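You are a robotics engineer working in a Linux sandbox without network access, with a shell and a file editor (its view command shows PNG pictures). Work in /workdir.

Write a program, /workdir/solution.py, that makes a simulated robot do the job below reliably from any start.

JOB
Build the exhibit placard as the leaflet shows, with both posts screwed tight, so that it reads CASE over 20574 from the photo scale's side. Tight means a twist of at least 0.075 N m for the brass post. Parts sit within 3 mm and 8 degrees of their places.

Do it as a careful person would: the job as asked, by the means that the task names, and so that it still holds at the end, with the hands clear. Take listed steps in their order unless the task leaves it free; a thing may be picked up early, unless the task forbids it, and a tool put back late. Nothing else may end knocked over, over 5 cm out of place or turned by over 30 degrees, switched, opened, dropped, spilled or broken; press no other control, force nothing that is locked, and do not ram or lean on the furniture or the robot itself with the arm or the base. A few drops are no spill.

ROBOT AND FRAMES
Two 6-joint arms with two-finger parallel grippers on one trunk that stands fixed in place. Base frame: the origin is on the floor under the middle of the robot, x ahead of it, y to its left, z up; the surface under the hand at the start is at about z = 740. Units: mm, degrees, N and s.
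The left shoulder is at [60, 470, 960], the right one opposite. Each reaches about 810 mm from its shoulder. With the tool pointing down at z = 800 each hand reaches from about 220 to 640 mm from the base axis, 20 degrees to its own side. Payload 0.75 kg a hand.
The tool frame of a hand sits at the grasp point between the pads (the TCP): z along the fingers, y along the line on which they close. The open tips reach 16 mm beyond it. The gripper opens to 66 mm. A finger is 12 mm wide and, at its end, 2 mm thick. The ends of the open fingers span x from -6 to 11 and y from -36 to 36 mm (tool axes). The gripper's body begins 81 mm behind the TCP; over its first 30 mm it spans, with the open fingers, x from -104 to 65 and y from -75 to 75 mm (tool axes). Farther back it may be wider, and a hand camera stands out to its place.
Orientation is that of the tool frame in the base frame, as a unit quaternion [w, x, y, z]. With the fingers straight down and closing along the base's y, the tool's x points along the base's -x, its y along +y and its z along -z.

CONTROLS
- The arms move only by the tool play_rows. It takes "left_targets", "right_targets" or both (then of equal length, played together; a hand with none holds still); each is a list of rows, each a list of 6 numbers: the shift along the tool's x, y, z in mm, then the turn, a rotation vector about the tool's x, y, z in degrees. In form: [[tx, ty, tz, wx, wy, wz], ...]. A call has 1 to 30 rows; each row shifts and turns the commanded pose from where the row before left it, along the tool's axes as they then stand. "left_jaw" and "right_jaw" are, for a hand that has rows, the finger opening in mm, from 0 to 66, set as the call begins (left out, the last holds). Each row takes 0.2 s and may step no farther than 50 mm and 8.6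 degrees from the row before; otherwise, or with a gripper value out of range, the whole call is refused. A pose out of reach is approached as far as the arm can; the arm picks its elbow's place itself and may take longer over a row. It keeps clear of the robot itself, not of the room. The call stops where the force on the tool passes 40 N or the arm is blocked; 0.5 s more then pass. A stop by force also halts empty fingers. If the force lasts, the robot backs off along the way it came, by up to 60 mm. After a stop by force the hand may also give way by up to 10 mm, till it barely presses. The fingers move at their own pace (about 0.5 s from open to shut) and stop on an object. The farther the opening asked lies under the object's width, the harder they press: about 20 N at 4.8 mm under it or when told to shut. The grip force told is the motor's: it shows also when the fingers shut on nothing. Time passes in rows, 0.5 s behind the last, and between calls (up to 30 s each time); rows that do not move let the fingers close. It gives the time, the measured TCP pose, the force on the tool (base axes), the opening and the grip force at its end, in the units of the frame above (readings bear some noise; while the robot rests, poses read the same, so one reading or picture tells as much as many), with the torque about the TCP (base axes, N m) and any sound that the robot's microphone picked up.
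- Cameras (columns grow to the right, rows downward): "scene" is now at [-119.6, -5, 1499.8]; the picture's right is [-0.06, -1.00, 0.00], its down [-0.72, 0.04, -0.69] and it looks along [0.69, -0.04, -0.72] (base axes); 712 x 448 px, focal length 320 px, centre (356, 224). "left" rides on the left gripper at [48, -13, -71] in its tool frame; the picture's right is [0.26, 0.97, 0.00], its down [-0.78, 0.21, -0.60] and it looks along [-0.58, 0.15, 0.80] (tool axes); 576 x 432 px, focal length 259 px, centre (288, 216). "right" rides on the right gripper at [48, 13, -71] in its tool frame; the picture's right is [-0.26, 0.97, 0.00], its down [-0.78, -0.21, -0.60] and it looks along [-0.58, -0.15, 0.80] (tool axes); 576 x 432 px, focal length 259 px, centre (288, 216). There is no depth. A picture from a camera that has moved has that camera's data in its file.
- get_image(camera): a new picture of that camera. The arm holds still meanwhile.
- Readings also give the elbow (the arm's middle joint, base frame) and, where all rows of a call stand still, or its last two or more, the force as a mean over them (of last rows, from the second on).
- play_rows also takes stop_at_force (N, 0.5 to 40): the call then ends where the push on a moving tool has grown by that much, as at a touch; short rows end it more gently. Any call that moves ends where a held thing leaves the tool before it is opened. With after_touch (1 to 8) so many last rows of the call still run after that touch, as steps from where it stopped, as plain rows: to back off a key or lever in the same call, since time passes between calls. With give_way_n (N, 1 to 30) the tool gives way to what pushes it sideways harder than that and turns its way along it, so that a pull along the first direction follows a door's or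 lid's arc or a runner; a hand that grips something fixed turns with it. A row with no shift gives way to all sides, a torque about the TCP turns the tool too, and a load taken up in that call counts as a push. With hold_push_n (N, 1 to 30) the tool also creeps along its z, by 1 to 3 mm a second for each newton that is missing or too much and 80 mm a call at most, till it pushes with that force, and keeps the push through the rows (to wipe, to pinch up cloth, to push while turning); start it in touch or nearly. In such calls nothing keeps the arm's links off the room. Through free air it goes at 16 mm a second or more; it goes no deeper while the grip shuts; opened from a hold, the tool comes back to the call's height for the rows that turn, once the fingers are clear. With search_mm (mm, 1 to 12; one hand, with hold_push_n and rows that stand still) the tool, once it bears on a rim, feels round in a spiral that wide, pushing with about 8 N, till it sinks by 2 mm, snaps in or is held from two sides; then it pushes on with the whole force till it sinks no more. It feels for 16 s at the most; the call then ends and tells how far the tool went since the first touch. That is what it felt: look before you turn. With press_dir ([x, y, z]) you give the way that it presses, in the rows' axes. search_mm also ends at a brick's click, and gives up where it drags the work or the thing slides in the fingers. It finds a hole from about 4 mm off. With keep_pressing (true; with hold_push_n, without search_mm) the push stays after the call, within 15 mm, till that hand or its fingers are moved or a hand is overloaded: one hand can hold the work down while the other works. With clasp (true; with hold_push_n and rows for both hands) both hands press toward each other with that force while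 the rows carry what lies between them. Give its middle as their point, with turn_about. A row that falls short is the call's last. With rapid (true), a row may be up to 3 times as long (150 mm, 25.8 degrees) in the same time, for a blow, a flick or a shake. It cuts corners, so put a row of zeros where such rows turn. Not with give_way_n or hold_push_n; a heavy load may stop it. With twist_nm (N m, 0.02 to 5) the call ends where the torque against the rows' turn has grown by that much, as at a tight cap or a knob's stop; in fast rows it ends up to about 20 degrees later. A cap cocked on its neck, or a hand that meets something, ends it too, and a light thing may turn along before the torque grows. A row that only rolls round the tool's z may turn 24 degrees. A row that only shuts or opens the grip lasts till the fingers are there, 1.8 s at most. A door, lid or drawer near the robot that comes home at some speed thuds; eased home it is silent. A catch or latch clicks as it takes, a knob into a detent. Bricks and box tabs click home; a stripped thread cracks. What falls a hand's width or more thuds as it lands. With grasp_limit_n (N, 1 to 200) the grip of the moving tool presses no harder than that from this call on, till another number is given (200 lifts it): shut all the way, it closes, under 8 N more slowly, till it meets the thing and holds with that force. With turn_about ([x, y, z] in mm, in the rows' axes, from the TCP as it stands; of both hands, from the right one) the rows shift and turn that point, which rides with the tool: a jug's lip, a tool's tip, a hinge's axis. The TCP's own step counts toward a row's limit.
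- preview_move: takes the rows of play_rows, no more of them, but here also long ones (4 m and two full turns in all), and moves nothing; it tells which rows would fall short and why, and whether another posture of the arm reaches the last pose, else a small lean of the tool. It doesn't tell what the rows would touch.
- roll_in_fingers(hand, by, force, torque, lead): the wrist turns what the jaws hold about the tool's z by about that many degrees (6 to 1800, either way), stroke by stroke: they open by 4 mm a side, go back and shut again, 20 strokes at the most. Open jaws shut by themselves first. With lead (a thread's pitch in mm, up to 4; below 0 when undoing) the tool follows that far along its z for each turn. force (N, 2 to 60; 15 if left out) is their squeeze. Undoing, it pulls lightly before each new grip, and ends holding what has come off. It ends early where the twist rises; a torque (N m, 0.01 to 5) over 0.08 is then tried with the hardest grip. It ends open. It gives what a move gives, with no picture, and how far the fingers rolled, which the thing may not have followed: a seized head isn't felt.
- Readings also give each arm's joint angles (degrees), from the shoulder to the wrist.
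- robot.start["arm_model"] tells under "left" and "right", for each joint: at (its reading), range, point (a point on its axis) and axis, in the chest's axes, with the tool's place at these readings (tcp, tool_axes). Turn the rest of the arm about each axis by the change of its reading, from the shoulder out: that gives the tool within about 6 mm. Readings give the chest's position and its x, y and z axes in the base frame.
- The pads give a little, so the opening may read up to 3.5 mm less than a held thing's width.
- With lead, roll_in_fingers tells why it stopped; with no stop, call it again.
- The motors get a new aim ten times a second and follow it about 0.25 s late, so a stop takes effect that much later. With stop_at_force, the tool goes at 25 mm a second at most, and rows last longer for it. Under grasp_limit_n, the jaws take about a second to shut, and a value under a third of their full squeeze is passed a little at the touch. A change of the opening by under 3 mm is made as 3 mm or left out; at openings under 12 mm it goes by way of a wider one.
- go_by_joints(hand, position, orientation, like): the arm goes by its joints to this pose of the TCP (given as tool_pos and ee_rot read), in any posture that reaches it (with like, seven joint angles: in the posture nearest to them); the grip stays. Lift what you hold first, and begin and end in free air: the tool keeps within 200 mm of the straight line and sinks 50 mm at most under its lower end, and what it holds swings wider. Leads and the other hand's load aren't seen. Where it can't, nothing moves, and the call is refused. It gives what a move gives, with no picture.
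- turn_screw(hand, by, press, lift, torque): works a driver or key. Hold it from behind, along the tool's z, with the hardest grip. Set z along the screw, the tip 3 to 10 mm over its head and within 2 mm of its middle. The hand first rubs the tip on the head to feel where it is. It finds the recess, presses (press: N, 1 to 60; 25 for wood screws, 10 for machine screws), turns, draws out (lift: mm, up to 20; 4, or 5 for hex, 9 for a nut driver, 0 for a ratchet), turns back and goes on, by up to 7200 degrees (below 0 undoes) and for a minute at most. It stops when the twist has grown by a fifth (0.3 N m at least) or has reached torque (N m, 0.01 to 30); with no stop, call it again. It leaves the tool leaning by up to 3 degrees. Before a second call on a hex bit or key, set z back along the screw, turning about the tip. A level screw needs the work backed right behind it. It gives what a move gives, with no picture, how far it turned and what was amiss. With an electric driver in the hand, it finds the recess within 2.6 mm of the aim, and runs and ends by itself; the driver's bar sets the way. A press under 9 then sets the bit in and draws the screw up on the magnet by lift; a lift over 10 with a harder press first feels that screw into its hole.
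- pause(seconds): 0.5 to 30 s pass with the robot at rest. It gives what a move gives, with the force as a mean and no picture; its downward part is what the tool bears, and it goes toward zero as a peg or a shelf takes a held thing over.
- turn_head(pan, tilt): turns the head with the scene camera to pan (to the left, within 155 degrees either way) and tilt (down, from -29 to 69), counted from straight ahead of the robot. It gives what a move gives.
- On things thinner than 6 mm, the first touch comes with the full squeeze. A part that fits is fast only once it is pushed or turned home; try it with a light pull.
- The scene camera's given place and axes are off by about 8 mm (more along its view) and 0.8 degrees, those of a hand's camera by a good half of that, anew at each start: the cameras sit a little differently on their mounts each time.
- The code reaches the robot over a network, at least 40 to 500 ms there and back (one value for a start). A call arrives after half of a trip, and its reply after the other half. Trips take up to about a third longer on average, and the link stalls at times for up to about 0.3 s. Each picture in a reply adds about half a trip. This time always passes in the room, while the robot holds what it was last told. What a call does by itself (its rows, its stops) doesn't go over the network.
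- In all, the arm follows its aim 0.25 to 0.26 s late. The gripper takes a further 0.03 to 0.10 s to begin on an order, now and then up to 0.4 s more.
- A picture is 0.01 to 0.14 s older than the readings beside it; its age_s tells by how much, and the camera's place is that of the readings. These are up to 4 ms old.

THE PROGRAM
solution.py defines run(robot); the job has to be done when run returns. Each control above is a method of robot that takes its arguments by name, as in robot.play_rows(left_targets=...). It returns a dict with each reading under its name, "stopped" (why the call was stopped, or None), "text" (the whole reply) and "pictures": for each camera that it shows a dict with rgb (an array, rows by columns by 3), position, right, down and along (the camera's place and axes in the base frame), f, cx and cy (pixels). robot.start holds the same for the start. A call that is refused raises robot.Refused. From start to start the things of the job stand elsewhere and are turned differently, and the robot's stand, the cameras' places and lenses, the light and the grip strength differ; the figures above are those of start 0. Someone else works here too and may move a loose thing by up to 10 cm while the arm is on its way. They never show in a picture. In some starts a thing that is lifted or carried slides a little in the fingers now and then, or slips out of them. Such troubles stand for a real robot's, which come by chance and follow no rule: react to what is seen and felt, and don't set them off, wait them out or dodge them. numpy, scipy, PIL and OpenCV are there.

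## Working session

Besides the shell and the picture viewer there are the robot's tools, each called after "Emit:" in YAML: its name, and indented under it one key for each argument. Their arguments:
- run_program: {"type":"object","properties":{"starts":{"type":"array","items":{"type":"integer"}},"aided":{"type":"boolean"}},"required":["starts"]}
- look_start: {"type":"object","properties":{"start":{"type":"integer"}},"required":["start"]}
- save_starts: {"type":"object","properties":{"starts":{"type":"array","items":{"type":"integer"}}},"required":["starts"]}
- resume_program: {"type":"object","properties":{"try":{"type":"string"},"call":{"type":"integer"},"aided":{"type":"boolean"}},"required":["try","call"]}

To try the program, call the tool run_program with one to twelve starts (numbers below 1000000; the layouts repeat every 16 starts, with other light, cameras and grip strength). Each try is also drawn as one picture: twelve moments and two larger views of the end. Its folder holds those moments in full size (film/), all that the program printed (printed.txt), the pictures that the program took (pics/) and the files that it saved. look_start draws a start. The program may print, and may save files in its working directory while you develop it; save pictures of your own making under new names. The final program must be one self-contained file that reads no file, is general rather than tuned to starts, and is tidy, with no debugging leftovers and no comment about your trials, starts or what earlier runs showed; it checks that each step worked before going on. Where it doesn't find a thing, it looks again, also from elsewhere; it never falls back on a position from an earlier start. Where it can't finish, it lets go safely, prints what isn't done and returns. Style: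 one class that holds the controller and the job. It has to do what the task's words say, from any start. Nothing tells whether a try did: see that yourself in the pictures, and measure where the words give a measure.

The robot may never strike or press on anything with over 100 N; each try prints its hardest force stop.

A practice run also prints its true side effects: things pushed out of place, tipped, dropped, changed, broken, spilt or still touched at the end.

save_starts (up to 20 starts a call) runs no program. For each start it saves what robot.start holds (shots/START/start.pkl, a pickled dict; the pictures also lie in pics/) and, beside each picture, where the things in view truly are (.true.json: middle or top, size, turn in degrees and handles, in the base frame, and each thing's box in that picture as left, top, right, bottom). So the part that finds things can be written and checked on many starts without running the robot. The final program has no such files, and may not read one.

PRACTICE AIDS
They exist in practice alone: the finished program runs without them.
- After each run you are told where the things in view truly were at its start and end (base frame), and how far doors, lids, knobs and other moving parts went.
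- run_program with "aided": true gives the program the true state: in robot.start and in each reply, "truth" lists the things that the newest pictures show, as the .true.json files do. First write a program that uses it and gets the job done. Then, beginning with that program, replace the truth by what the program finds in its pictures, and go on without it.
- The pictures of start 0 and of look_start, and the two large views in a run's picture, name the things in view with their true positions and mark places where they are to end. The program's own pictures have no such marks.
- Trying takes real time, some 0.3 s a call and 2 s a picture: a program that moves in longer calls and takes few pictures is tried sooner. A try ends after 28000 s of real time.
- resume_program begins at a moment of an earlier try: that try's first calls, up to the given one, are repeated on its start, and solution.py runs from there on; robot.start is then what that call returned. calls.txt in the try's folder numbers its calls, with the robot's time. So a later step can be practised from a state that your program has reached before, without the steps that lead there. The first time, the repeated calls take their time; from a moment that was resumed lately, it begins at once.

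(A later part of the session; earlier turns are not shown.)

```bash
cd /workdir; cat src/c_pictures* src/e_motion* src/f_travel* src/f_u_survey*
```

```text
# ---------------------------------------------------------------- pictures

def pixels(view, points):
    """Where points given in the camera's frame lie in its picture."""
    return points[..., :2] / np.maximum(points[..., 2:], 1e-3) * view.f + view.centre


def sample(image, uv):
    flat = uv.reshape(len(uv), -1, 2).astype(np.float32)
    values = cv2.remap(image, flat[..., 0], flat[..., 1], cv2.INTER_LINEAR, borderMode=cv2.BORDER_REPLICATE)
    return values.reshape(uv.shape[:-1] + image.shape[2:])


def look_up(image, uv):
    """The nearest pixels' values; places beyond the picture read as its border."""
    rows, columns = image.shape[:2]
    return image[np.clip(uv[..., 1] + .5, 0, rows - 1).astype(int), np.clip(uv[..., 0] + .5, 0, columns - 1).astype(int)]


def project(view, T, edges):
    """Edges of a part posed at T from the camera: points, pixels, outward normals, and which show."""
    sight = unit(inv(T)[..., None, :3, 3] - edges[:, :3])
    first = ((sight * edges[:, 6:9]).sum(-1) > .03) | ~edges[:, 6:9].any(1)
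    second = (sight * edges[:, 9:12]).sum(-1) > .03
    out = unit(np.cross(edges[:, 3:6], sight)) * np.where(first, 1., -1.)[..., None]
    points = apply(T, edges[:, :3] + edges[:, 13:] * out)
    normals = unit((out @ np.swapaxes(T[..., :3, :3], -1, -2))[..., :2])
    uv = pixels(view, points)
    return points, uv, normals, (first != second) & (points[..., 2] > 15) & look_up(view.free, uv)


def edge_slopes(view, T, points, normals):
    """How far each edge point moves along its normal for a small twist of the part."""
    push = np.c_[normals, -(normals * points[:, :2]).sum(1) / points[:, 2]] * view.f / points[:, 2:]
    return np.c_[push @ T[:3, :3], RAD * np.cross(points - T[:3, 3], push) @ T[:3, :3]]


def find_edges(view, uv, normals, tints, reach):
    """The offset of the best edge along each normal, and how far it can be trusted."""
    steps = np.arange(-reach - 2.5, reach + 2.6, .5)
    along = np.c_[-normals[:, 1], normals[:, 0]]
    places = (uv[:, None, None] + steps[:, None, None] * normals[:, None, None]
              + np.array([-1., 0, 1])[:, None] * along[:, None, None])
    colours = sample(view.image, places).mean(2)
    level = np.einsum("nsc,nmc->nsm", np.log(colours + 10), TINTS[tints])
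    drops = (level[:, 2:-6] - level[:, 6:-2]).max(2)
    drop = drops[:, 1:-1]
    peak = (drop >= drops[:, :-2]) & (drop > drops[:, 2:])
    merit = peak * np.minimum(drop, .25 + .15 * drop) * np.exp(-.5 * (steps[5:-5] / reach) ** 2)
    each, best = np.arange(len(uv)), merit.argmax(1)
    around = colours[each[:, None], best[:, None] + np.arange(11)]
    profile = np.einsum("nsc,nc->ns", around, around[:, 2] - around[:, 8])
    slope = profile[:, :-4] - profile[:, 4:]
    top = slope[:, 1:-1].argmax(1) + 1
    a, b, c = (slope[each, top + k] for k in (-1, 0, 1))
    offset = steps[best + top + 2] + np.clip(.25 * (a - c) / np.minimum(a - 2 * b + c, -1e-6), -.5, .5)
    strength = merit[each, best]
    return offset, (strength > .05) * np.minimum(strength / .2, 1)


def edge_maps(view, tint, spread):
    """For eight directions, how near each pixel is to an edge of that tint that faces that way."""
    if (tint, spread) not in view.maps:
        level = np.log(cv2.GaussianBlur(view.image, (0, 0), view.blur) + 10) @ TINTS[tint].T
        gx, gy = (-cv2.Sobel(level, cv2.CV_32F, *order) / 8 for order in ((1, 0), (0, 1)))
        size = np.hypot(gx, gy) + 1e-6
        strength = np.clip((size - .015) / .05, 0, 1) * view.free[..., None]
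        disc = cv2.getStructuringElement(cv2.MORPH_ELLIPSE, (spread | 1, spread | 1))
        layers = []
        for angle in np.arange(8) * np.pi / 4:
            facing = np.clip(((gx * np.cos(angle) + gy * np.sin(angle)) / size - .75) / .15, 0, 1)
            layer = (255 * strength * facing).astype(np.uint8)
            layer = cv2.dilate(np.maximum(layer[..., 0], layer[..., 1]), disc)
            layers.append(cv2.GaussianBlur(layer, (0, 0), spread / 2.5))
        view.maps[tint, spread] = np.array(layers)
    return view.maps[tint, spread]


def edge_support(view, T, edges, spread):
    """For each pose, the share of the part's edges that the picture bears out."""
    _, uv, normals, shown = project(view, T, edges)
    rows, columns = view.free.shape
    u, v = np.clip(uv[..., 0] + .5, 0, columns - 1).astype(int), np.clip(uv[..., 1] + .5, 0, rows - 1).astype(int)
    way = np.round(np.arctan2(normals[..., 1], normals[..., 0]) * 4 / np.pi).astype(int) % 8
    support = np.zeros(u.shape)
    for tint in np.unique(edges[:, 12]).astype(int):
        k = edges[:, 12] == tint
        support[:, k] = edge_maps(view, tint, spread)[way[:, k], v[:, k], u[:, k]] / 255
    count = shown.sum(1)
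    return (support * shown).sum(1) / (.7 * count + .3 * count.max() + 1)


def some_edges(edges, rng, count=140):
    """A sample of edge points in which a part's short sides count as well as its long ones."""
    way = abs(edges[:, 3:6]).argmax(1)
    return edges[np.argsort(rng.exponential(size=len(edges)) * np.bincount(way)[way])[:count]]


def search(view, T, edges, cover, rng, count=1500):
    """The likeliest twists of a part from T, best first, within the given covariance."""
    edges = some_edges(edges, rng)
    root = np.linalg.cholesky(cover + 1e-6 * np.eye(6))
    guesses, scatter = rng.normal(size=(count, 6)) * 1.25, .45
    for spread in (9, 6, 6, 3, 3):
        merit = edge_support(view, T @ twist(guesses @ root.T), edges, spread) - .006 * norm(guesses) ** 2
        best = guesses[np.argsort(-merit)[:20]]
        guesses = np.vstack([best, np.repeat(best, 20, 0) + rng.normal(size=(400, 6)) * scatter
                             * rng.uniform(.2, 1, (400, 1))])
        scatter *= .6
    return best @ root.T


def fit_edges(view, T, edges, cover, start, reaches):
    """Draws a part's edges onto the picture's, starting at a twist from the expected pose T."""
    prior, change = np.linalg.inv(cover + 1e-6 * np.eye(6)), np.array(start, float)
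    for reach in reaches:
        now = T @ twist(change)
        points, uv, normals, shown = project(view, now, edges)
        if shown.sum() < 10:
            return None
        offset, trust = find_edges(view, uv[shown], normals[shown], edges[shown, 12].astype(int), reach)
        slopes = edge_slopes(view, now, points[shown], normals[shown])
        slopes[:, :3] = slopes[:, :3] @ twist(change)[:3, :3].T
        wanted = offset + slopes @ change
        for share in (.7, .45, .3, .25):
            miss = wanted - slopes @ change
            weights = trust / (1 + (miss / (share * max(reach, 3))) ** 2) ** 2 / (.4 + shown.sum() / 250)
            weight = slopes.T @ (slopes * weights[:, None])
            pull = slopes.T @ (weights * wanted)
            change = np.linalg.solve(weight + prior, pull)
    agrees = (trust > 0) & (abs(wanted - slopes @ change) < 1.2)
    return Record(change=change, weight=weight, pull=pull, share=agrees.mean(), count=agrees.sum(),
                  surprise=change @ prior @ change, uv=uv[shown], agrees=agrees)


def fit_score(view, T, edges, cover):
    """How many more of a part's edge points a picture bears out than not, near the pose T."""
    fit = fit_edges(view, T, edges, cover, np.zeros(6), (4, 3, 2))
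    return 2 * fit.count - len(fit.agrees) if fit else 0


def coloured(view, colour, table):
    """Which pixels have at least the given tints, counted from the table's colour."""
    smooth = cv2.GaussianBlur(view.image, (0, 0), view.blur)
    return (np.log((smooth + 10) / (table + 10)) @ MIXES.T > colour).all(-1)


def shadow(view, solid):
    """The pixels that boxes, given in the camera's frame, cover."""
    covered = np.zeros(view.free.shape, np.uint8)
    for frame, half in zip(*solid):
        corners = apply(frame, np.stack(grid(*[(-1, 1)] * 3), -1) * (half + 2))
        if corners[:, 2].max() > 20:
            corners[:, 2] = np.maximum(corners[:, 2], 20)
            cv2.fillConvexPoly(covered, cv2.convexHull(pixels(view, corners).round().astype(np.int32)), 1)
    return covered > 0


def glyph_image(glyph):
    """A glyph as dark strokes, 24 pixels high."""
    canvas = np.zeros((200, 200), np.uint8)
    cv2.putText(canvas, glyph, (40, 150), cv2.FONT_HERSHEY_SIMPLEX, 4, 255, 14)
    x, y, width, height = cv2.boundingRect(canvas)
    width_wanted = 16 if glyph.isdigit() else 24 if glyph in "CA" else 20
    ink = cv2.resize(canvas[y:y + height, x:x + width], (width_wanted, 24), interpolation=cv2.INTER_AREA)
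    return -cv2.GaussianBlur(np.pad(ink, [[1], [13 - width_wanted // 2]]).astype(np.float32), (0, 0), .8)


def finger_mask(view, mount, gap):
    """Which pixels of a hand camera's picture look past its own fingers."""
    free = np.ones(view.free.shape, np.uint8)
    for side in (-1, 1):
        corners = np.vstack([FINGER_CORNERS, FINGER_KNUCKLE])
        uv = pixels(view, apply(inv(mount), (corners + Y * gap / 2) * [1, side, 1]))
        far = [uv[1] + (uv[3] - uv[1]) * 4, uv[0] + (uv[2] - uv[0]) * 8]
        for hull in (uv[:4], uv[3:]):
            cv2.fillConvexPoly(free, cv2.convexHull(np.vstack([hull, far]).clip(-9000, 9000).astype(np.int32)), 0)
    return cv2.erode(free, np.ones((7, 7), np.uint8)) > 0


    # ------------------------------------------------------------ moving

    def joints_for(self, arm, T):
        """The joint readings at which the tool truly stands at T."""
        return inverse(inv(arm.stand.value) @ T @ inv(arm.play.value)) - arm.zero.value

    def tool_at(self, arm, q):
        return arm.stand.value @ forward(q + arm.zero.value) @ arm.play.value

    def command(self, arm, targets, jaw=None, **options):
        """Plays commanded poses as rows. True if the arm went through with them."""
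        rows, last = [], arm.command
        for target in targets:
            step = untwist(inv(last) @ target)
            count = int(max(norm(step[:3]) / 48, norm(step[3:]) / 8.3)) + 1
            for following in between(last, target, np.arange(1, count + 1) / count):
                rows.append(untwist(inv(last) @ following).tolist())
                last = following
        if jaw is not None:
            options[arm.hand + "_jaw"] = float(jaw)
        for chunk in np.array_split(rows, (len(rows) + 29) // 30):
            reply = self.call("play_rows", **{arm.hand + "_targets": chunk.tolist()}, **options)
            if reply["stopped"] or "out of reach" in reply["text"]:
                arm.command, arm.way, arm.synced = self.read_tool(arm.hand), np.zeros(6), False
                return False
        arm.command = last
        return True

    def sync(self, arm):
        """Makes the robot's command known, by a short move up. The tool must be in free air."""
        if arm.synced:
            return
        T = self.within_reach(arm, shift(z=10) @ self.read_tool(arm.hand))
        x, y, z, w = Rotation.from_matrix(T[:3, :3]).as_quat()
        try:
            self.call("go_by_joints", hand=arm.hand, position=T[:3, 3].tolist(), orientation=[w, x, y, z],
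                      like=self.reading[arm.hand + "_joint angles"])
        except self.robot.Refused:
            return
        arm.synced, arm.trim = not self.reading["stopped"], np.zeros(6)
        arm.command = T if arm.synced else self.read_tool(arm.hand)

    def follow(self, arm, path, jaw=None, rest=1, free=True, **options):
        """Leads the joints through the readings in `path`, making up for their sag and friction."""
        targets, last = [], arm.q
        for q in path:
            moves = abs(q - last) > [.03, .08, .1, .15, .15, .15]
            arm.way, last = np.where(moves, np.sign(q - last), arm.way), np.where(moves, q, last)
            sag, friction = joint_give(q)
            targets.append(arm.shoulder @ forward(last + arm.way * friction - sag - arm.trim))
        done = self.command(arm, targets + targets[-1:] * rest, jaw, **options)
        if done and free:
            arm.trim = np.clip(arm.trim + (arm.q - last) * [.9, .9, .9, .6, .6, .8], -TRIM_LIMIT, TRIM_LIMIT)
        return done

    def line(self, arm, T, step=12., **options):
        """Moves the tool straight to T."""
        now = self.where(arm)
        change = untwist(inv(now) @ T)
        count = int(max(norm(change[:3]) / step, norm(change[3:]) * 4 / step)) + 1
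        return self.follow(arm, self.joints_for(arm, between(now, T, np.arange(1, count + 1) / count)), **options)

    def settle(self, arm, T, point=PAD, within=.5, tries=4):
        """Corrects the tool till a point of it lies where T would have it. Gives what is left."""
        for remaining in range(tries, -1, -1):
            error = inv(T) @ self.where(arm)
            miss = T[:3, :3] @ (apply(error, point) - point)
            left = max(norm(miss * [1, 1, .4]), norm(untwist(error)[3:]) * 1.2)
            if left < within or not remaining:
                return left
            self.line(arm, T)

    def set_jaw(self, arm, gap, rows=3):
        self.command(arm, [arm.command] * rows, gap)

    def relax(self, arm):
        """Takes the lead out of the command, so that the arm neither presses nor creeps."""
        arm.way = np.zeros(6)
        self.follow(arm, [arm.q], free=False)

    # ------------------------------------------------------------ free ways

    def obstacles(self, arms, but=()):
        """The room, the given arms and all parts but some, as boxes."""
        return joined([ROOM, self.kits, self.stand, self.unseen, self.part_solids(but), *map(self.arm_solid, arms)])

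    def room(self, arm, q, gap, solid=None, enough=40.):
        """The arm's clearance for each of the joint readings q: from the solid, or loaded from all."""
        links = link_frames(q + arm.zero.value)
        tools = (arm.stand.value @ links[-1] @ arm.play.value)[:, None]
        own = [moved(tools, gripper_boxes(arm.hand, gap)), moved(arm.stand.value @ links[2][:, None], FOREARM_BOX)]
        if solid is None:
            solid = self.obstacles([self.other(arm)], [arm.held])
            own += [moved(tools @ arm.held.link.value, arm.held.shape.solid)] if arm.held else []
        frames, halves = zip(*own)
        return clearance(np.concatenate(frames, 1), np.vstack(halves), solid, enough)

    def other(self, arm):
        return self.arms[OTHER[arm.hand]]

    def within_reach(self, arm, T, limit=594.):
        """The pose T, drawn toward the shoulder if the arm would be stretched there."""
        wrist = T[:3, 3] - WRIST * T[:3, 2] - arm.stand.value[:3, 3]
        excess = norm(wrist[:2]) - np.sqrt(max(limit ** 2 - wrist[2] ** 2, 0))
        return shift(*-unit(wrist[:2]) * max(excess, 0)) @ T

    @staticmethod
    def eased(corners, pace=1.):
        """Joint readings, one for each row, that start and stop gently at each corner."""
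        path = []
        for a, b in zip(corners, corners[1:]):
            step = untwist(inv(forward(a)) @ forward(b))
            size = max(norm(step[:3]) / 26, norm(step[3:]) / 5, abs(b - a).max() / 5.5) / pace
            if size > .02:
                count = int(size) + 2
                path.append(a + np.outer(1 - np.cos(np.arange(1, count + 1) * np.pi / count), b - a) / 2)
        return np.vstack(path) if path else corners[-1][None]

    def travel(self, arm, T, jaw=None, pace=1.):
        """Takes the tool to T on a way that keeps clear of everything known."""
        self.sync(arm)
        gap = max(arm.gap, jaw or 0)
        ends = arm.q, self.joints_for(arm, T)
        near = self.room(arm, np.array(ends), gap)

        def raised(q, height, back=0.):
            tool = shift(z=height) @ self.tool_at(arm, q)
            inward = unit(arm.stand.value[:2, 3] - tool[:2, 3])
            q = self.joints_for(arm, self.within_reach(arm, shift(*inward * back) @ tool))
            return np.clip(q, *JOINT_RANGE)

        lifts = ((0, 0), (45, 0), (90, 0), (150, 0), (210, 0), (90, 90), (180, 120), (270, 120))
        options = sorted(itertools.product(lifts, repeat=2), key=lambda pair: np.sum(pair))
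        best = None
        for first, last in options:
            corners = [ends[0], raised(ends[0], *first) if first[0] else ends[0],
                       raised(ends[1], *last) if last[0] else ends[1], ends[1]]
            path = self.eased(corners, .8)
            places = self.tool_at(arm, np.vstack([ends[0], path]))[:, :3, 3]
            gone = np.cumsum(norm(np.diff(places, axis=0)))
            wanted = np.minimum(np.minimum(near[0] + .15 * gone, near[1] + .15 * (gone[-1] - gone)) - 2, 26)
            spare = (self.room(arm, path, gap, enough=28.) - wanted).min()
            if best is None or spare > best[0]:
                best = spare, corners
            if spare >= 0:
                break
        if best[0] < -18:
            raise Setback("no free way for the %s arm" % arm.hand)
        if not self.follow(arm, self.eased(best[1], pace), jaw, rest=2):
            raise Setback("the %s arm was stopped on its way" % arm.hand)

    def park(self, arm):
        """Draws an arm back to its own side, out of the other's way and the scene camera's view."""
        rest = shift(300, 520 * SIDE[arm.hand], 1030) @ DOWN
        if norm(self.where(arm)[:3, 3] - rest[:3, 3]) > 60:
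            self.travel(arm, rest, None if arm.held else OPEN)

    # ------------------------------------------------------------ looking

    def viewpoint(self, arm, point, parts, distance, elevation, sides, width, count=900):
        """A tool pose from which that arm's camera sees most of the parts round a point, and its merit."""
        draw = self.rng.uniform
        aim = turn(X, -draw(8, 24, count)) @ turn(Y, draw(-12, 12, count))
        cameras = (shift(*point) @ turn(Z, self.rng.choice(sides, count) + draw(-width, width, count))
                   @ turn(Y, 90 - draw(*elevation, count)) @ shift(z=draw(*distance, count)) @ DOWN
                   @ turn(Z, draw(-180, 180, count)) @ aim)
        tools = cameras @ inv(arm.mount.value)
        q = self.joints_for(arm, tools)
        effort = abs(q - arm.q) @ [.012, .012, .012, .006, .008, .005] + np.maximum(tilt(tools @ DOWN) - 45, 0) / 30
        fit = np.flatnonzero(joint_room(q) > 4)
        fit = fit[np.argsort(effort[fit])[:120]]
        fit = fit[self.room(arm, q[fit], OPEN, enough=26.) > 24][:36]
        lens = Record(f=arm.view.f, centre=arm.view.centre, free=arm.view.inside, arm=arm)
        lens.free = cv2.erode((finger_mask(lens, arm.mount.value, OPEN) & lens.free).astype(np.uint8),
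                              np.ones((21, 21), np.uint8)) > 0
        merit = -effort[fit]
        for part in parts:
            T = self.where(part)
            few = part.shape.edges[self.rng.permutation(len(part.shape.edges))[:160]]
            covered = self.screened(lens, part, cameras[fit, :3, 3], apply(T, few[:, :3]))
            for i, camera in enumerate(cameras[fit]):
                points, _, normals, shown = project(lens, inv(camera) @ T, few)
                shown &= ~covered[i]
                slopes = edge_slopes(lens, inv(camera) @ T, points[shown], normals[shown]) * [1, 1, 1, .7, .7, .7]
                merit[i] += np.linalg.slogdet(np.eye(6) + slopes.T @ slopes / 8)[1] / 2 + 2 * shown.mean()
        return (tools[fit[merit.argmax()]], merit.max()) if len(fit) else (None, -np.inf)

    def look(self, point, parts, distance, elevation=(35, 85), sides=(0,), width=180, arms=None):
        """Takes a picture of the parts with the best placed empty hand, from near the given sides if it can."""
        arms = arms or [arm for arm in self.arms.values() if not arm.held]
        for more in range(4):
            ranges = np.multiply(distance, (1, 1 + .4 * more)), np.add(elevation, (-4 * more, 8 * more)).clip(15, 88)
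            choices = [(*self.viewpoint(arm, point, parts, *ranges, sides, width + 35 * more), arm) for arm in arms]
            T, _, arm = max(choices, key=lambda choice: choice[1], default=[None] * 3)
            if T is not None:
                if not any(part is self.other(arm).held for part in parts):
                    self.park(self.other(arm))
                self.travel(arm, T, OPEN)
                return self.picture(arm)
        return None

    # ------------------------------------------------------------ finding the parts

    def calibrate(self):
        """Shows each hand camera its own fingers against the wall."""
        for arm in self.arms.values():
            self.park(arm)
        for arm in self.arms.values():
            self.travel(arm, shift(480, 430 * SIDE[arm.hand], 1130) @ turn(Y, -75) @ DOWN)
            for gap in (66, 46, 26):
                self.set_jaw(arm, gap)
                self.find_fingers(arm)
        self.call("turn_head", pan=0, tilt=50)

    def middle(self, part):
        return (self.where(part) @ part.shape.solid[0][0])[:3, 3]

    def measure_base(self):
        """Looks at the base with each empty hand, which also shows how that arm's readings err."""
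        seen = False
        for arm in self.arms.values():
            for distance, x in () if arm.held else (((280, 340), 0), ((240, 280), -90 * SIDE[arm.hand])):
                view = self.look(apply(self.where(self.base), [x, 0, 20]), [self.base], distance, (50, 85), arms=[arm])
                seen |= bool(view and self.track(view, self.base))
        self.base.found = self.base.measured = seen

    def inspect(self, part):
        """Looks at a part from nearby, and at one that has been astray from both sides. One that isn't there is missing."""
        T, rough = self.where(part), part.astray and not part.measured and not part.looks
        facing = T[:3, 1] if tilt(T) < 45 or tilt(T) > 135 else T[:3, 2]
        sides = np.arctan2(facing[1], facing[0]) / RAD + np.array([0, 180])
        if part.kind == "post":
            angles = {"elevation": (35, 60)}
        elif part.astray and not rough:
            angles = {"elevation": (28, 50), "sides": sides[[part.looks % 2]], "width": 40}
        else:
            angles = {"elevation": (40, 65), "sides": sides, "width": 50} if part.kind in TILES else {}
        part.looks += 1
        view = self.look(self.middle(part), [part], np.add(part.shape.nearness, 50 * rough), **angles)
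        if view is None:
            return
        if not part.measured:
            self.loosen(part.link, self.levelled(part, NUDGED * (.22 if part.kind == "post" and not part.astray else 1)))
        part.found = not rough and (self.relocate if part.measured else self.track)(view, part, .6) is not False
        if part.found and part.astray and part.kind in BARS:
            self.weigh_bar(view, part)
        self.take_in(view, but=part)

    def take_in(self, view, but=None):
        """Measures what else lies near a hand camera, and looks there for what is missing."""
        eye = self.camera(view)[0][:3, 3]
        for part in self.parts:
            wanted = part.found and part is not but and part.parent is None and part.kind not in SCENERY
            if wanted and norm(self.middle(part) - eye) < 300 and (part.measured or part.kind != "scale"):
                self.track(view, part, .75)
        self.find_missing(view)

    def note_parts(self):
        """Rights the tiles' frames by their glyphs, and puts the stand under the two stored posts."""
        for tile in self.read_row("number") + self.read_row("letter"):
            if tile.flip and not tile.placed:
                self.reframe(tile, FLIPS[tile.flip])
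                tile.marks, tile.flip = tile.marks[:, np.arange(len(FLIPS)) ^ tile.flip], 0
        feet = [self.where(post)[:2, 3] for post in self.every("post") if post.found and post.shape is not BARE_POST]
        if len(feet) == 2 and norm(feet[0] - feet[1]) < 80:
            angle = np.arctan2(*(feet[0] - feet[1])[::-1]) / RAD
            self.stand = moved(shift(*np.mean(feet, 0), TABLE) @ turn(Z, angle), boxes((-53, 53, -23, 23, 0, 36)))
        elif feet and not (norm(self.stand[0][:, :2, 3] - feet[0]) < PAIR + 5).any():
            self.stand = moved(shift(*feet[0], TABLE), boxes((-70, 70, -70, 70, 0, 36)))

    def survey(self):
        """Finds every part, measures it from nearby and reads the tiles. What has gone is looked for afresh."""
        for arm in self.arms.values():
            self.park(arm)
        view = self.picture()
        for part in self.parts:
            part.looks = 0
            if part.found and part.parent is None:
                part.found = self.track(view, part, .5) is not False and not self.has_slid(view, part)
        for _ in range(3):
            self.find_missing(view)
        spots = list(np.stack(grid((320, 480, 640), np.linspace(*self.area[:, 1] + (130, -130), 5), [TABLE]), -1))
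        spots += [np.r_[self.middle(part)[:2], TABLE] + aside for part in self.parts if self.upset and not part.found
                  for aside in (0, 25 * Y)]
        for _ in range(80):
            self.note_parts()
            parts = [part for part in self.parts if part.kind not in SCENERY and not hasattr(part.parent, "hand")]
            missing = [part for part in parts if not part.found]
            unsure = [part for part in parts if part.found and part.looks < 3 + part.astray
                      and (not part.measured or part.astray and not part.parent)]
            # The hands stay above whatever may stand where it isn't yet known to.
            height = max([POST + 6 if part.kind == "post" else 52 for part in missing + unsure], default=0)
            self.unseen = boxes((*self.area.T.ravel(), TABLE - 1, TABLE + height))
            if not unsure and not missing:
                unsure = [part for part in parts if part.kind in TILES and part.sureness < .2 and part.looks < 5]
            if self.base.found and not self.base.measured:
                self.measure_base()
            elif unsure:
                hand = min([self.where(arm)[:3, 3] for arm in self.arms.values()], key=lambda place: place[2])
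                self.inspect(min(unsure, key=lambda part: (part.kind != "post", norm(self.middle(part) - hand))))
            elif missing and spots:
                spot = spots.pop(norm(np.array(spots) - self.middle(missing[0])).argmin())
                view = self.look(spot, [], (230, 290), (55, 85))
                if view:
                    self.take_in(view)
            else:
                break
        self.unseen = boxes()
        if missing:
            raise Setback("the %s can't be found" % missing[0].kind)
```

```bash
cd /workdir; cat src/g_plan* src/h_handle*
```

```text
    # ------------------------------------------------------------ choosing grips

    def pose_costs(self, arm, tools, gaps, solid):
        """How awkward each tool pose is; infinite where it is out of reach or has no room."""
        lean = tilt(tools @ DOWN)
        costs, fit = np.full(lean.shape, np.inf), lean < 66
        q = self.joints_for(arm, tools[fit])
        reached = joint_room(q) > 0
        fit[fit], q = reached, q[reached]
        free = self.room(arm, q, np.broadcast_to(gaps, fit.shape)[fit], solid, enough=10.)
        stretch = np.maximum(JOINT_RANGE[0, 2] + 24 - q[:, 2], 0) / 24
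        costs[fit] = (2 * np.maximum(1 - joint_room(q) / 12, 0) ** 2 + stretch ** 2 + (lean[fit] / 45) ** 2
                      + np.where(free > 1, 2 * (1 - free / 10) ** 2, np.inf))
        return costs

    def slack(self, part, poses):
        """Grips turned askew by as much as the jaws will square up, wide or narrow, with costs and extra openings."""
        if part.kind in TILES:
            axis, angles, usual, widening = self.where(part)[2, :3], np.array([0, -13, 13, -26, 26]), 16, .6
        else:
            axis, angles, usual, widening = X, np.array([0, -6, 6, -12, 12, -20, 20] if part.kind in BARS else [0]), 7, .3
        pads = pose(place=apply(poses, PAD))
        angles, narrow = (column[:, None] for column in grid(angles, (0, 1)))
        return (pads @ turn(axis, angles) @ inv(pads) @ poses, (angles / usual) ** 2 + 2.5 * narrow,
                abs(angles) * widening - 9 * narrow)

    def holds(self, part, seat, at_start, at_seat):
        """The arms' every grip on a part, with the best way to take it and the best turn of it in its seat."""
        T, goals, found = self.where(part), self.where(seat.parent) @ seat.T @ part.shape.spins, []
        for arm in self.arms.values():
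            poses, widths, costs = part.shape.grips
            if arm.held is part:
                poses, widths, costs = np.vstack([poses, [inv(part.link.value)]]), np.r_[widths, arm.width], np.r_[costs, 0]
            approaches, askew, extra = self.slack(part, poses)
            openings = np.minimum(widths + SPREAD + extra, OPEN)
            take = self.pose_costs(arm, T @ approaches, openings, at_start) + askew + costs
            if arm.held is part:
                take[:], take[0, -1] = np.inf, 0
            elif self.other(arm).held is part:
                take += 2 if len(part.shape.passes) else np.inf
            give = np.maximum(*[self.pose_costs(arm, shift(z=up) @ goals[:, None] @ poses, widths + RELEASE, at_seat)
                                for up in (0, seat.hover)])
            give += costs + (1 - goals[:, None, :3, 0] @ T[:3, 0]) / 20
            # A post goes into its hole held by the collar, and a bar from above.
            give[:, (widths < 12) | (tilt(poses @ DOWN) > 66)] = np.inf
            found += [Record(arm=arm, grip=poses[i], width=widths[i], cost=costs[i], station=None, aloft=False,
                             take=take[first, i], approach=approaches[first, i], opening=openings[first, i],
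                             give=give[last, i], spin=part.shape.spins[last])
                      for i, (first, last) in enumerate(zip(take.argmin(0), give.argmin(0)))]
        return found

    def stations(self, part, avoid=boxes(), aloft=False):
        """Poses in which a part could rest on a free piece of the table, or be passed from hand to hand."""
        draw, count, shape = self.rng.uniform, 3000, part.shape
        if aloft:
            places = shift(draw(280, 440, count), draw(-90, 90, count), TABLE + draw(130, 230, count))
            ways = self.rng.choice(shape.passes, count)
        else:
            places = shift(draw(235, 600, count), draw(-420, 520, count), TABLE)
            rests = shape.rests[1:] if part.kind == "post" else np.vstack([shape.rests[[0, 0, 0]], shape.rests])
            ways = self.rng.choice(rests, count)
        poses = places @ turn(Z, draw(-180, 180, count)) @ ways
        frames, halves = moved(poses[:, None], shape.solid)
        free = clearance(frames, halves, joined([self.kits, self.stand, self.part_solids([part]), avoid])) > 22
        nearest = (frames[..., 0, 3] - (abs(frames[..., 0, :3]) * halves).sum(-1)).min(1)
        return poses[free & (nearest > 240)][:250 if aloft else 800]

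    @staticmethod
    def clashes(giver, takers):
        """For each taker's hold, infinity if the giver's hand is in its way."""
        frames, halves = gripper_boxes(takers[0].arm.hand, np.array([hold.width + SPREAD for hold in takers]))
        solid = moved(giver.grip, gripper_boxes(giver.arm.hand, giver.width + RELEASE))
        free = clearance(np.array([hold.grip for hold in takers])[:, None] @ frames, halves, solid, 20.)
        return np.where(free > 10, 2 - free / 10, np.inf)

    def detours(self, part, holds, relay, solid, avoid, passable):
        """For each hold, the cost of the best way on to the seat that begins with a station, and that station."""
        grounded = self.stations(part, avoid)
        stations = np.vstack([grounded, self.stations(part, aloft=True)]) if passable else grounded
        aloft = np.arange(len(stations)) >= len(grounded)
        tolls = relay + 4 * (tilt(stations) > 5) * (~aloft | (part.kind != "post"))
        reach = np.array([self.pose_costs(hold.arm, stations @ hold.grip, hold.width + SPREAD, solid) for hold in holds])
        give, extra = np.array([[hold.give, hold.cost] for hold in holds]).T
        passing = np.flatnonzero(np.isfinite(reach[:, aloft]).any(1))
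        takers = {i: [k for k in passing if holds[k].arm is not holds[i].arm] for i in passing}
        clashes = {i: self.clashes(holds[i], [holds[k] for k in takers[i]]) for i in passing if takers[i]}
        costs = np.full(reach.shape, np.inf)
        for _ in range(3):
            taken = reach + (np.minimum(give, costs.min(1)) + extra)[:, None]
            onward = np.tile(np.where(aloft, np.inf, taken.min(0)), (len(holds), 1))
            for i, clash in clashes.items():
                onward[i, aloft] = (taken[takers[i]][:, aloft] + clash[:, None]).min(0)
            costs = tolls + reach + onward
        return costs.min(1), stations[costs.argmin(1)], aloft[costs.argmin(1)]

    def plan(self, part, seat, relay=RELAY, later=None, avoid=boxes()):
        """The hold for a part's next move: to its seat, or else to a station on the way there.

        `relay` is the cost of a station. With `later`, the obstacles as they will be at the part's turn,
        the move is always to a station, which keeps off the boxes `avoid`.
        """
        now = self.obstacles([], [part])
        holds = self.holds(part, seat, self.obstacles([arm for arm in self.arms.values() if arm.held is part], [part]),
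                           later or now)
        take, give = np.array([[hold.take, hold.give] for hold in holds]).T
        totals = take + (np.inf if later else give)
        best, least = holds[totals.argmin()], totals.min()
        if least > relay + take.min() + give.min() + 1:
            costs, stations, aloft = self.detours(part, holds, relay, joined([now, later or boxes()]), avoid,
                                                  len(part.shape.passes) and not later)
            first = (take + costs).argmin()
            if take[first] + costs[first] < least:
                best, least = holds[first], take[first] + costs[first]
                best.station, best.aloft = stations[first], aloft[first]
        if not np.isfinite(least):
            raise Setback("no grip on the %s can be reached" % part.kind)
        return best

    # ------------------------------------------------------------ handling

    def sight(self, arm, part):
        """Measures a part that the hand is about to take."""
        view, was = self.picture(arm), self.middle(part)
        gone = self.relocate(view, part) is False or norm(self.middle(part) - was) > 25
        if gone or not part.parent and part.failures < 4 and self.has_slid(view, part):
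            part.found = part.parent is not None
            raise Setback("the %s is not where it was" % part.kind)

    def in_hand(self, arm, sigmas):
        """The covariance of a held part for errors given in the tool's axes, about the pads."""
        carry = adjoint(inv(arm.held.link.value) @ shift(*PAD))
        return carry @ np.diag(np.square(sigmas)) @ carry.T

    def check_hold(self, arm, seat=None, swing=8):
        """Measures how a part sits in the fingers, and with the same pictures where its seat is."""
        part = arm.held
        if arm.gap < 6:
            raise Setback("the %s has slipped out" % part.kind)
        self.loosen(part.link, self.in_hand(arm, [.25, .05, .25, .05, .3, .05]))
        seen = []
        for eye in [*seat.watchers, arm] if seat else [arm]:
            view = self.picture(eye)
            if seat:
                seen.append(self.relocate(view, self.base, .45))
            if seat and seat.parent is not self.base:
                self.track(view, seat.parent, .35)
            self.track(view, part, .5, self.in_hand(arm, [6, .3, 7, .4, swing, .4]))
        if False in seen and True not in seen and part.failures < 3:
            raise Setback("the base is not where it was")

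    def watch(self, arm, seat):
        """Has the free hand's camera look on from the side, as the holder's own sees depth poorly."""
        foot = self.where(arm.held)[:3, 3]
        eye = apply(self.where(arm), arm.mount.value[:3, 3]) - foot
        view = self.look(foot + 25 * Z, [arm.held, self.base], (160, 230), (22, 45),
                         np.arctan2(eye[1], eye[0]) / RAD + np.array([-90, 90]), 30)
        seat.watchers = [view and view.arm]
        self.check_hold(arm, seat)

    def pick(self, part, hold):
        arm, giver = hold.arm, part.parent if hasattr(part.parent, "hand") else None
        if not giver:
            self.park(self.other(arm))
        self.travel(arm, self.where(part) @ hold.approach @ shift(z=-65), hold.opening)
        self.sight(arm, part)
        self.line(arm, self.where(part) @ hold.approach @ shift(z=-24))
        self.sight(arm, part)
        self.line(arm, self.where(part) @ hold.approach, step=8)
        self.settle(arm, self.where(part) @ hold.approach, within=1.2, tries=2)
        error = untwist(shift(*-PAD) @ inv(self.where(arm)) @ self.where(part) @ hold.approach @ shift(*PAD))
        askew = norm(untwist(inv(hold.grip) @ hold.approach)[3:])
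        self.set_jaw(arm, 0, 5)
        if abs(arm.gap - hold.width + 1) > 4:
            raise Setback("the grip on the %s failed" % part.kind)
        arm.held, arm.width, part.shape = part, hold.width, BARE_POST if part.kind == "post" else part.shape
        self.attach(part, arm, shift(*PAD) @ twist(error * [1, 0, 1, 0, 1, 0]) @ shift(*-PAD) @ inv(hold.grip), [0] * 6)
        sigmas = np.array([1, .4, .8, .6, 4 if part.kind == "post" else 1, .4])
        self.loosen(part.link, self.in_hand(arm, sigmas + askew * np.array([.1, 0, .05, .3, .1, .05])))
        if giver:
            self.let_go(giver)
        else:
            lift = shift(z=45 if part.kind == "post" else 60) @ self.where(arm)
            self.line(arm, self.within_reach(arm, lift, 600), step=6)
        self.check_hold(arm)

    def let_go(self, arm, parent=None):
        """Opens the jaws a little and draws them back. What they held is left with `parent`."""
        part, arm.held = arm.held, None
        if part.parent is arm:
            self.attach(part, parent, inv(self.where(parent)) @ self.where(part), [1, 1, 1, 1.5, 1.5, 1.5])
        self.relax(arm)
        self.set_jaw(arm, arm.width + RELEASE, 4)
        self.line(arm, self.within_reach(arm, self.where(arm) @ shift(z=-50), 600), step=8)

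    def over(self, arm, seat, height, aim=(0, 0)):
        """The tool pose that has the held part at a height over its seat."""
        return self.where(seat.parent) @ shift(*aim, height) @ seat.T @ inv(arm.held.link.value)

    def offset(self, part, seat):
        """How far a part is from its seat, in the axes of what carries that."""
        error = inv(self.where(seat.parent)) @ self.where(part)
        return untwist(pose(error[:3, :3] @ seat.T[:3, :3].T, error[:3, 3] - seat.T[:3, 3]))

    def height(self, part, seat):
        """How far the higher end of a part is above its seat."""
        offset = self.offset(part, seat)
        return offset[2] + abs(offset[4]) * RAD * part.shape.solid[1][0, 0] * .9

    def lower(self, arm, seat, aim, level, step=4.):
        """Lowers the held part step by step till it is borne, or down to a height over its seat."""
        wanted = height = self.offset(arm.held, seat)[2]
        while height - wanted < (4 if arm.force[2] > 5 else 8) and wanted > level:
            wanted -= step
            if not self.line(arm, self.over(arm, seat, wanted, aim), step=3, free=False):
                break
            height = self.offset(arm.held, seat)[2]

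    def peck(self, arm, seat, aim):
        """Brings the held part down on its seat from just above. Gives the height at which it is borne."""
        self.line(arm, self.over(arm, seat, seat.depth + 10, aim))
        self.check_hold(arm, seat)
        if self.settle(arm, self.over(arm, seat, seat.depth + 3.5, aim), arm.held.link.value[:3, 3], within=.6) > 9:
            raise Setback("the %s is caught on something" % arm.held.kind)
        for level in [*np.arange(seat.depth - 10, 8, -24), -12]:
            self.lower(arm, seat, aim, level)
            self.check_hold(arm, seat)
            if self.height(arm.held, seat) > level + 5:
                break
        return self.height(arm.held, seat)

    def set_down(self, arm, T):
        """Leaves the held part on the table."""
        seat = self.seat(None, T, 0)
        self.park(self.other(arm))
        self.travel(arm, self.over(arm, seat, 20))
        self.check_hold(arm)
        self.line(arm, self.over(arm, seat, 6))
        self.line(arm, self.over(arm, seat, -3), step=3, free=False)
        part = arm.held
        self.let_go(arm)
        self.stand_at(part, shift(*(self.where(part) - T)[:2, 3]) @ T, [2, 2, .2, .1, .1, 3])

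    def stow(self, arm):
        """Sets down what a hand holds, if anything, wherever that is easiest."""
        if arm.held:
            stations = self.stations(arm.held)
            costs = self.pose_costs(arm, stations @ inv(arm.held.link.value), OPEN, self.obstacles([], [arm.held]))
            self.set_down(arm, stations[(costs + tilt(stations) / 20).argmin()])

    def fetch(self, part, seat):
        """Gets a part into a hand that can bring it to its seat, and turns the seat to suit."""
        for moves in range(7):
            hold = self.plan(part, seat, RELAY * (1 + moves))
            if hold.arm is not part.parent:
                self.pick(part, hold)
            if hold.station is None:
                seat.T = seat.T @ hold.spin
                return hold.arm
            if hold.aloft:
                self.park(self.other(hold.arm))
                self.travel(hold.arm, hold.station @ inv(part.link.value))
                self.check_hold(hold.arm)
            else:
                self.set_down(hold.arm, hold.station)
        raise Setback("the %s can't be brought within reach" % part.kind)
```

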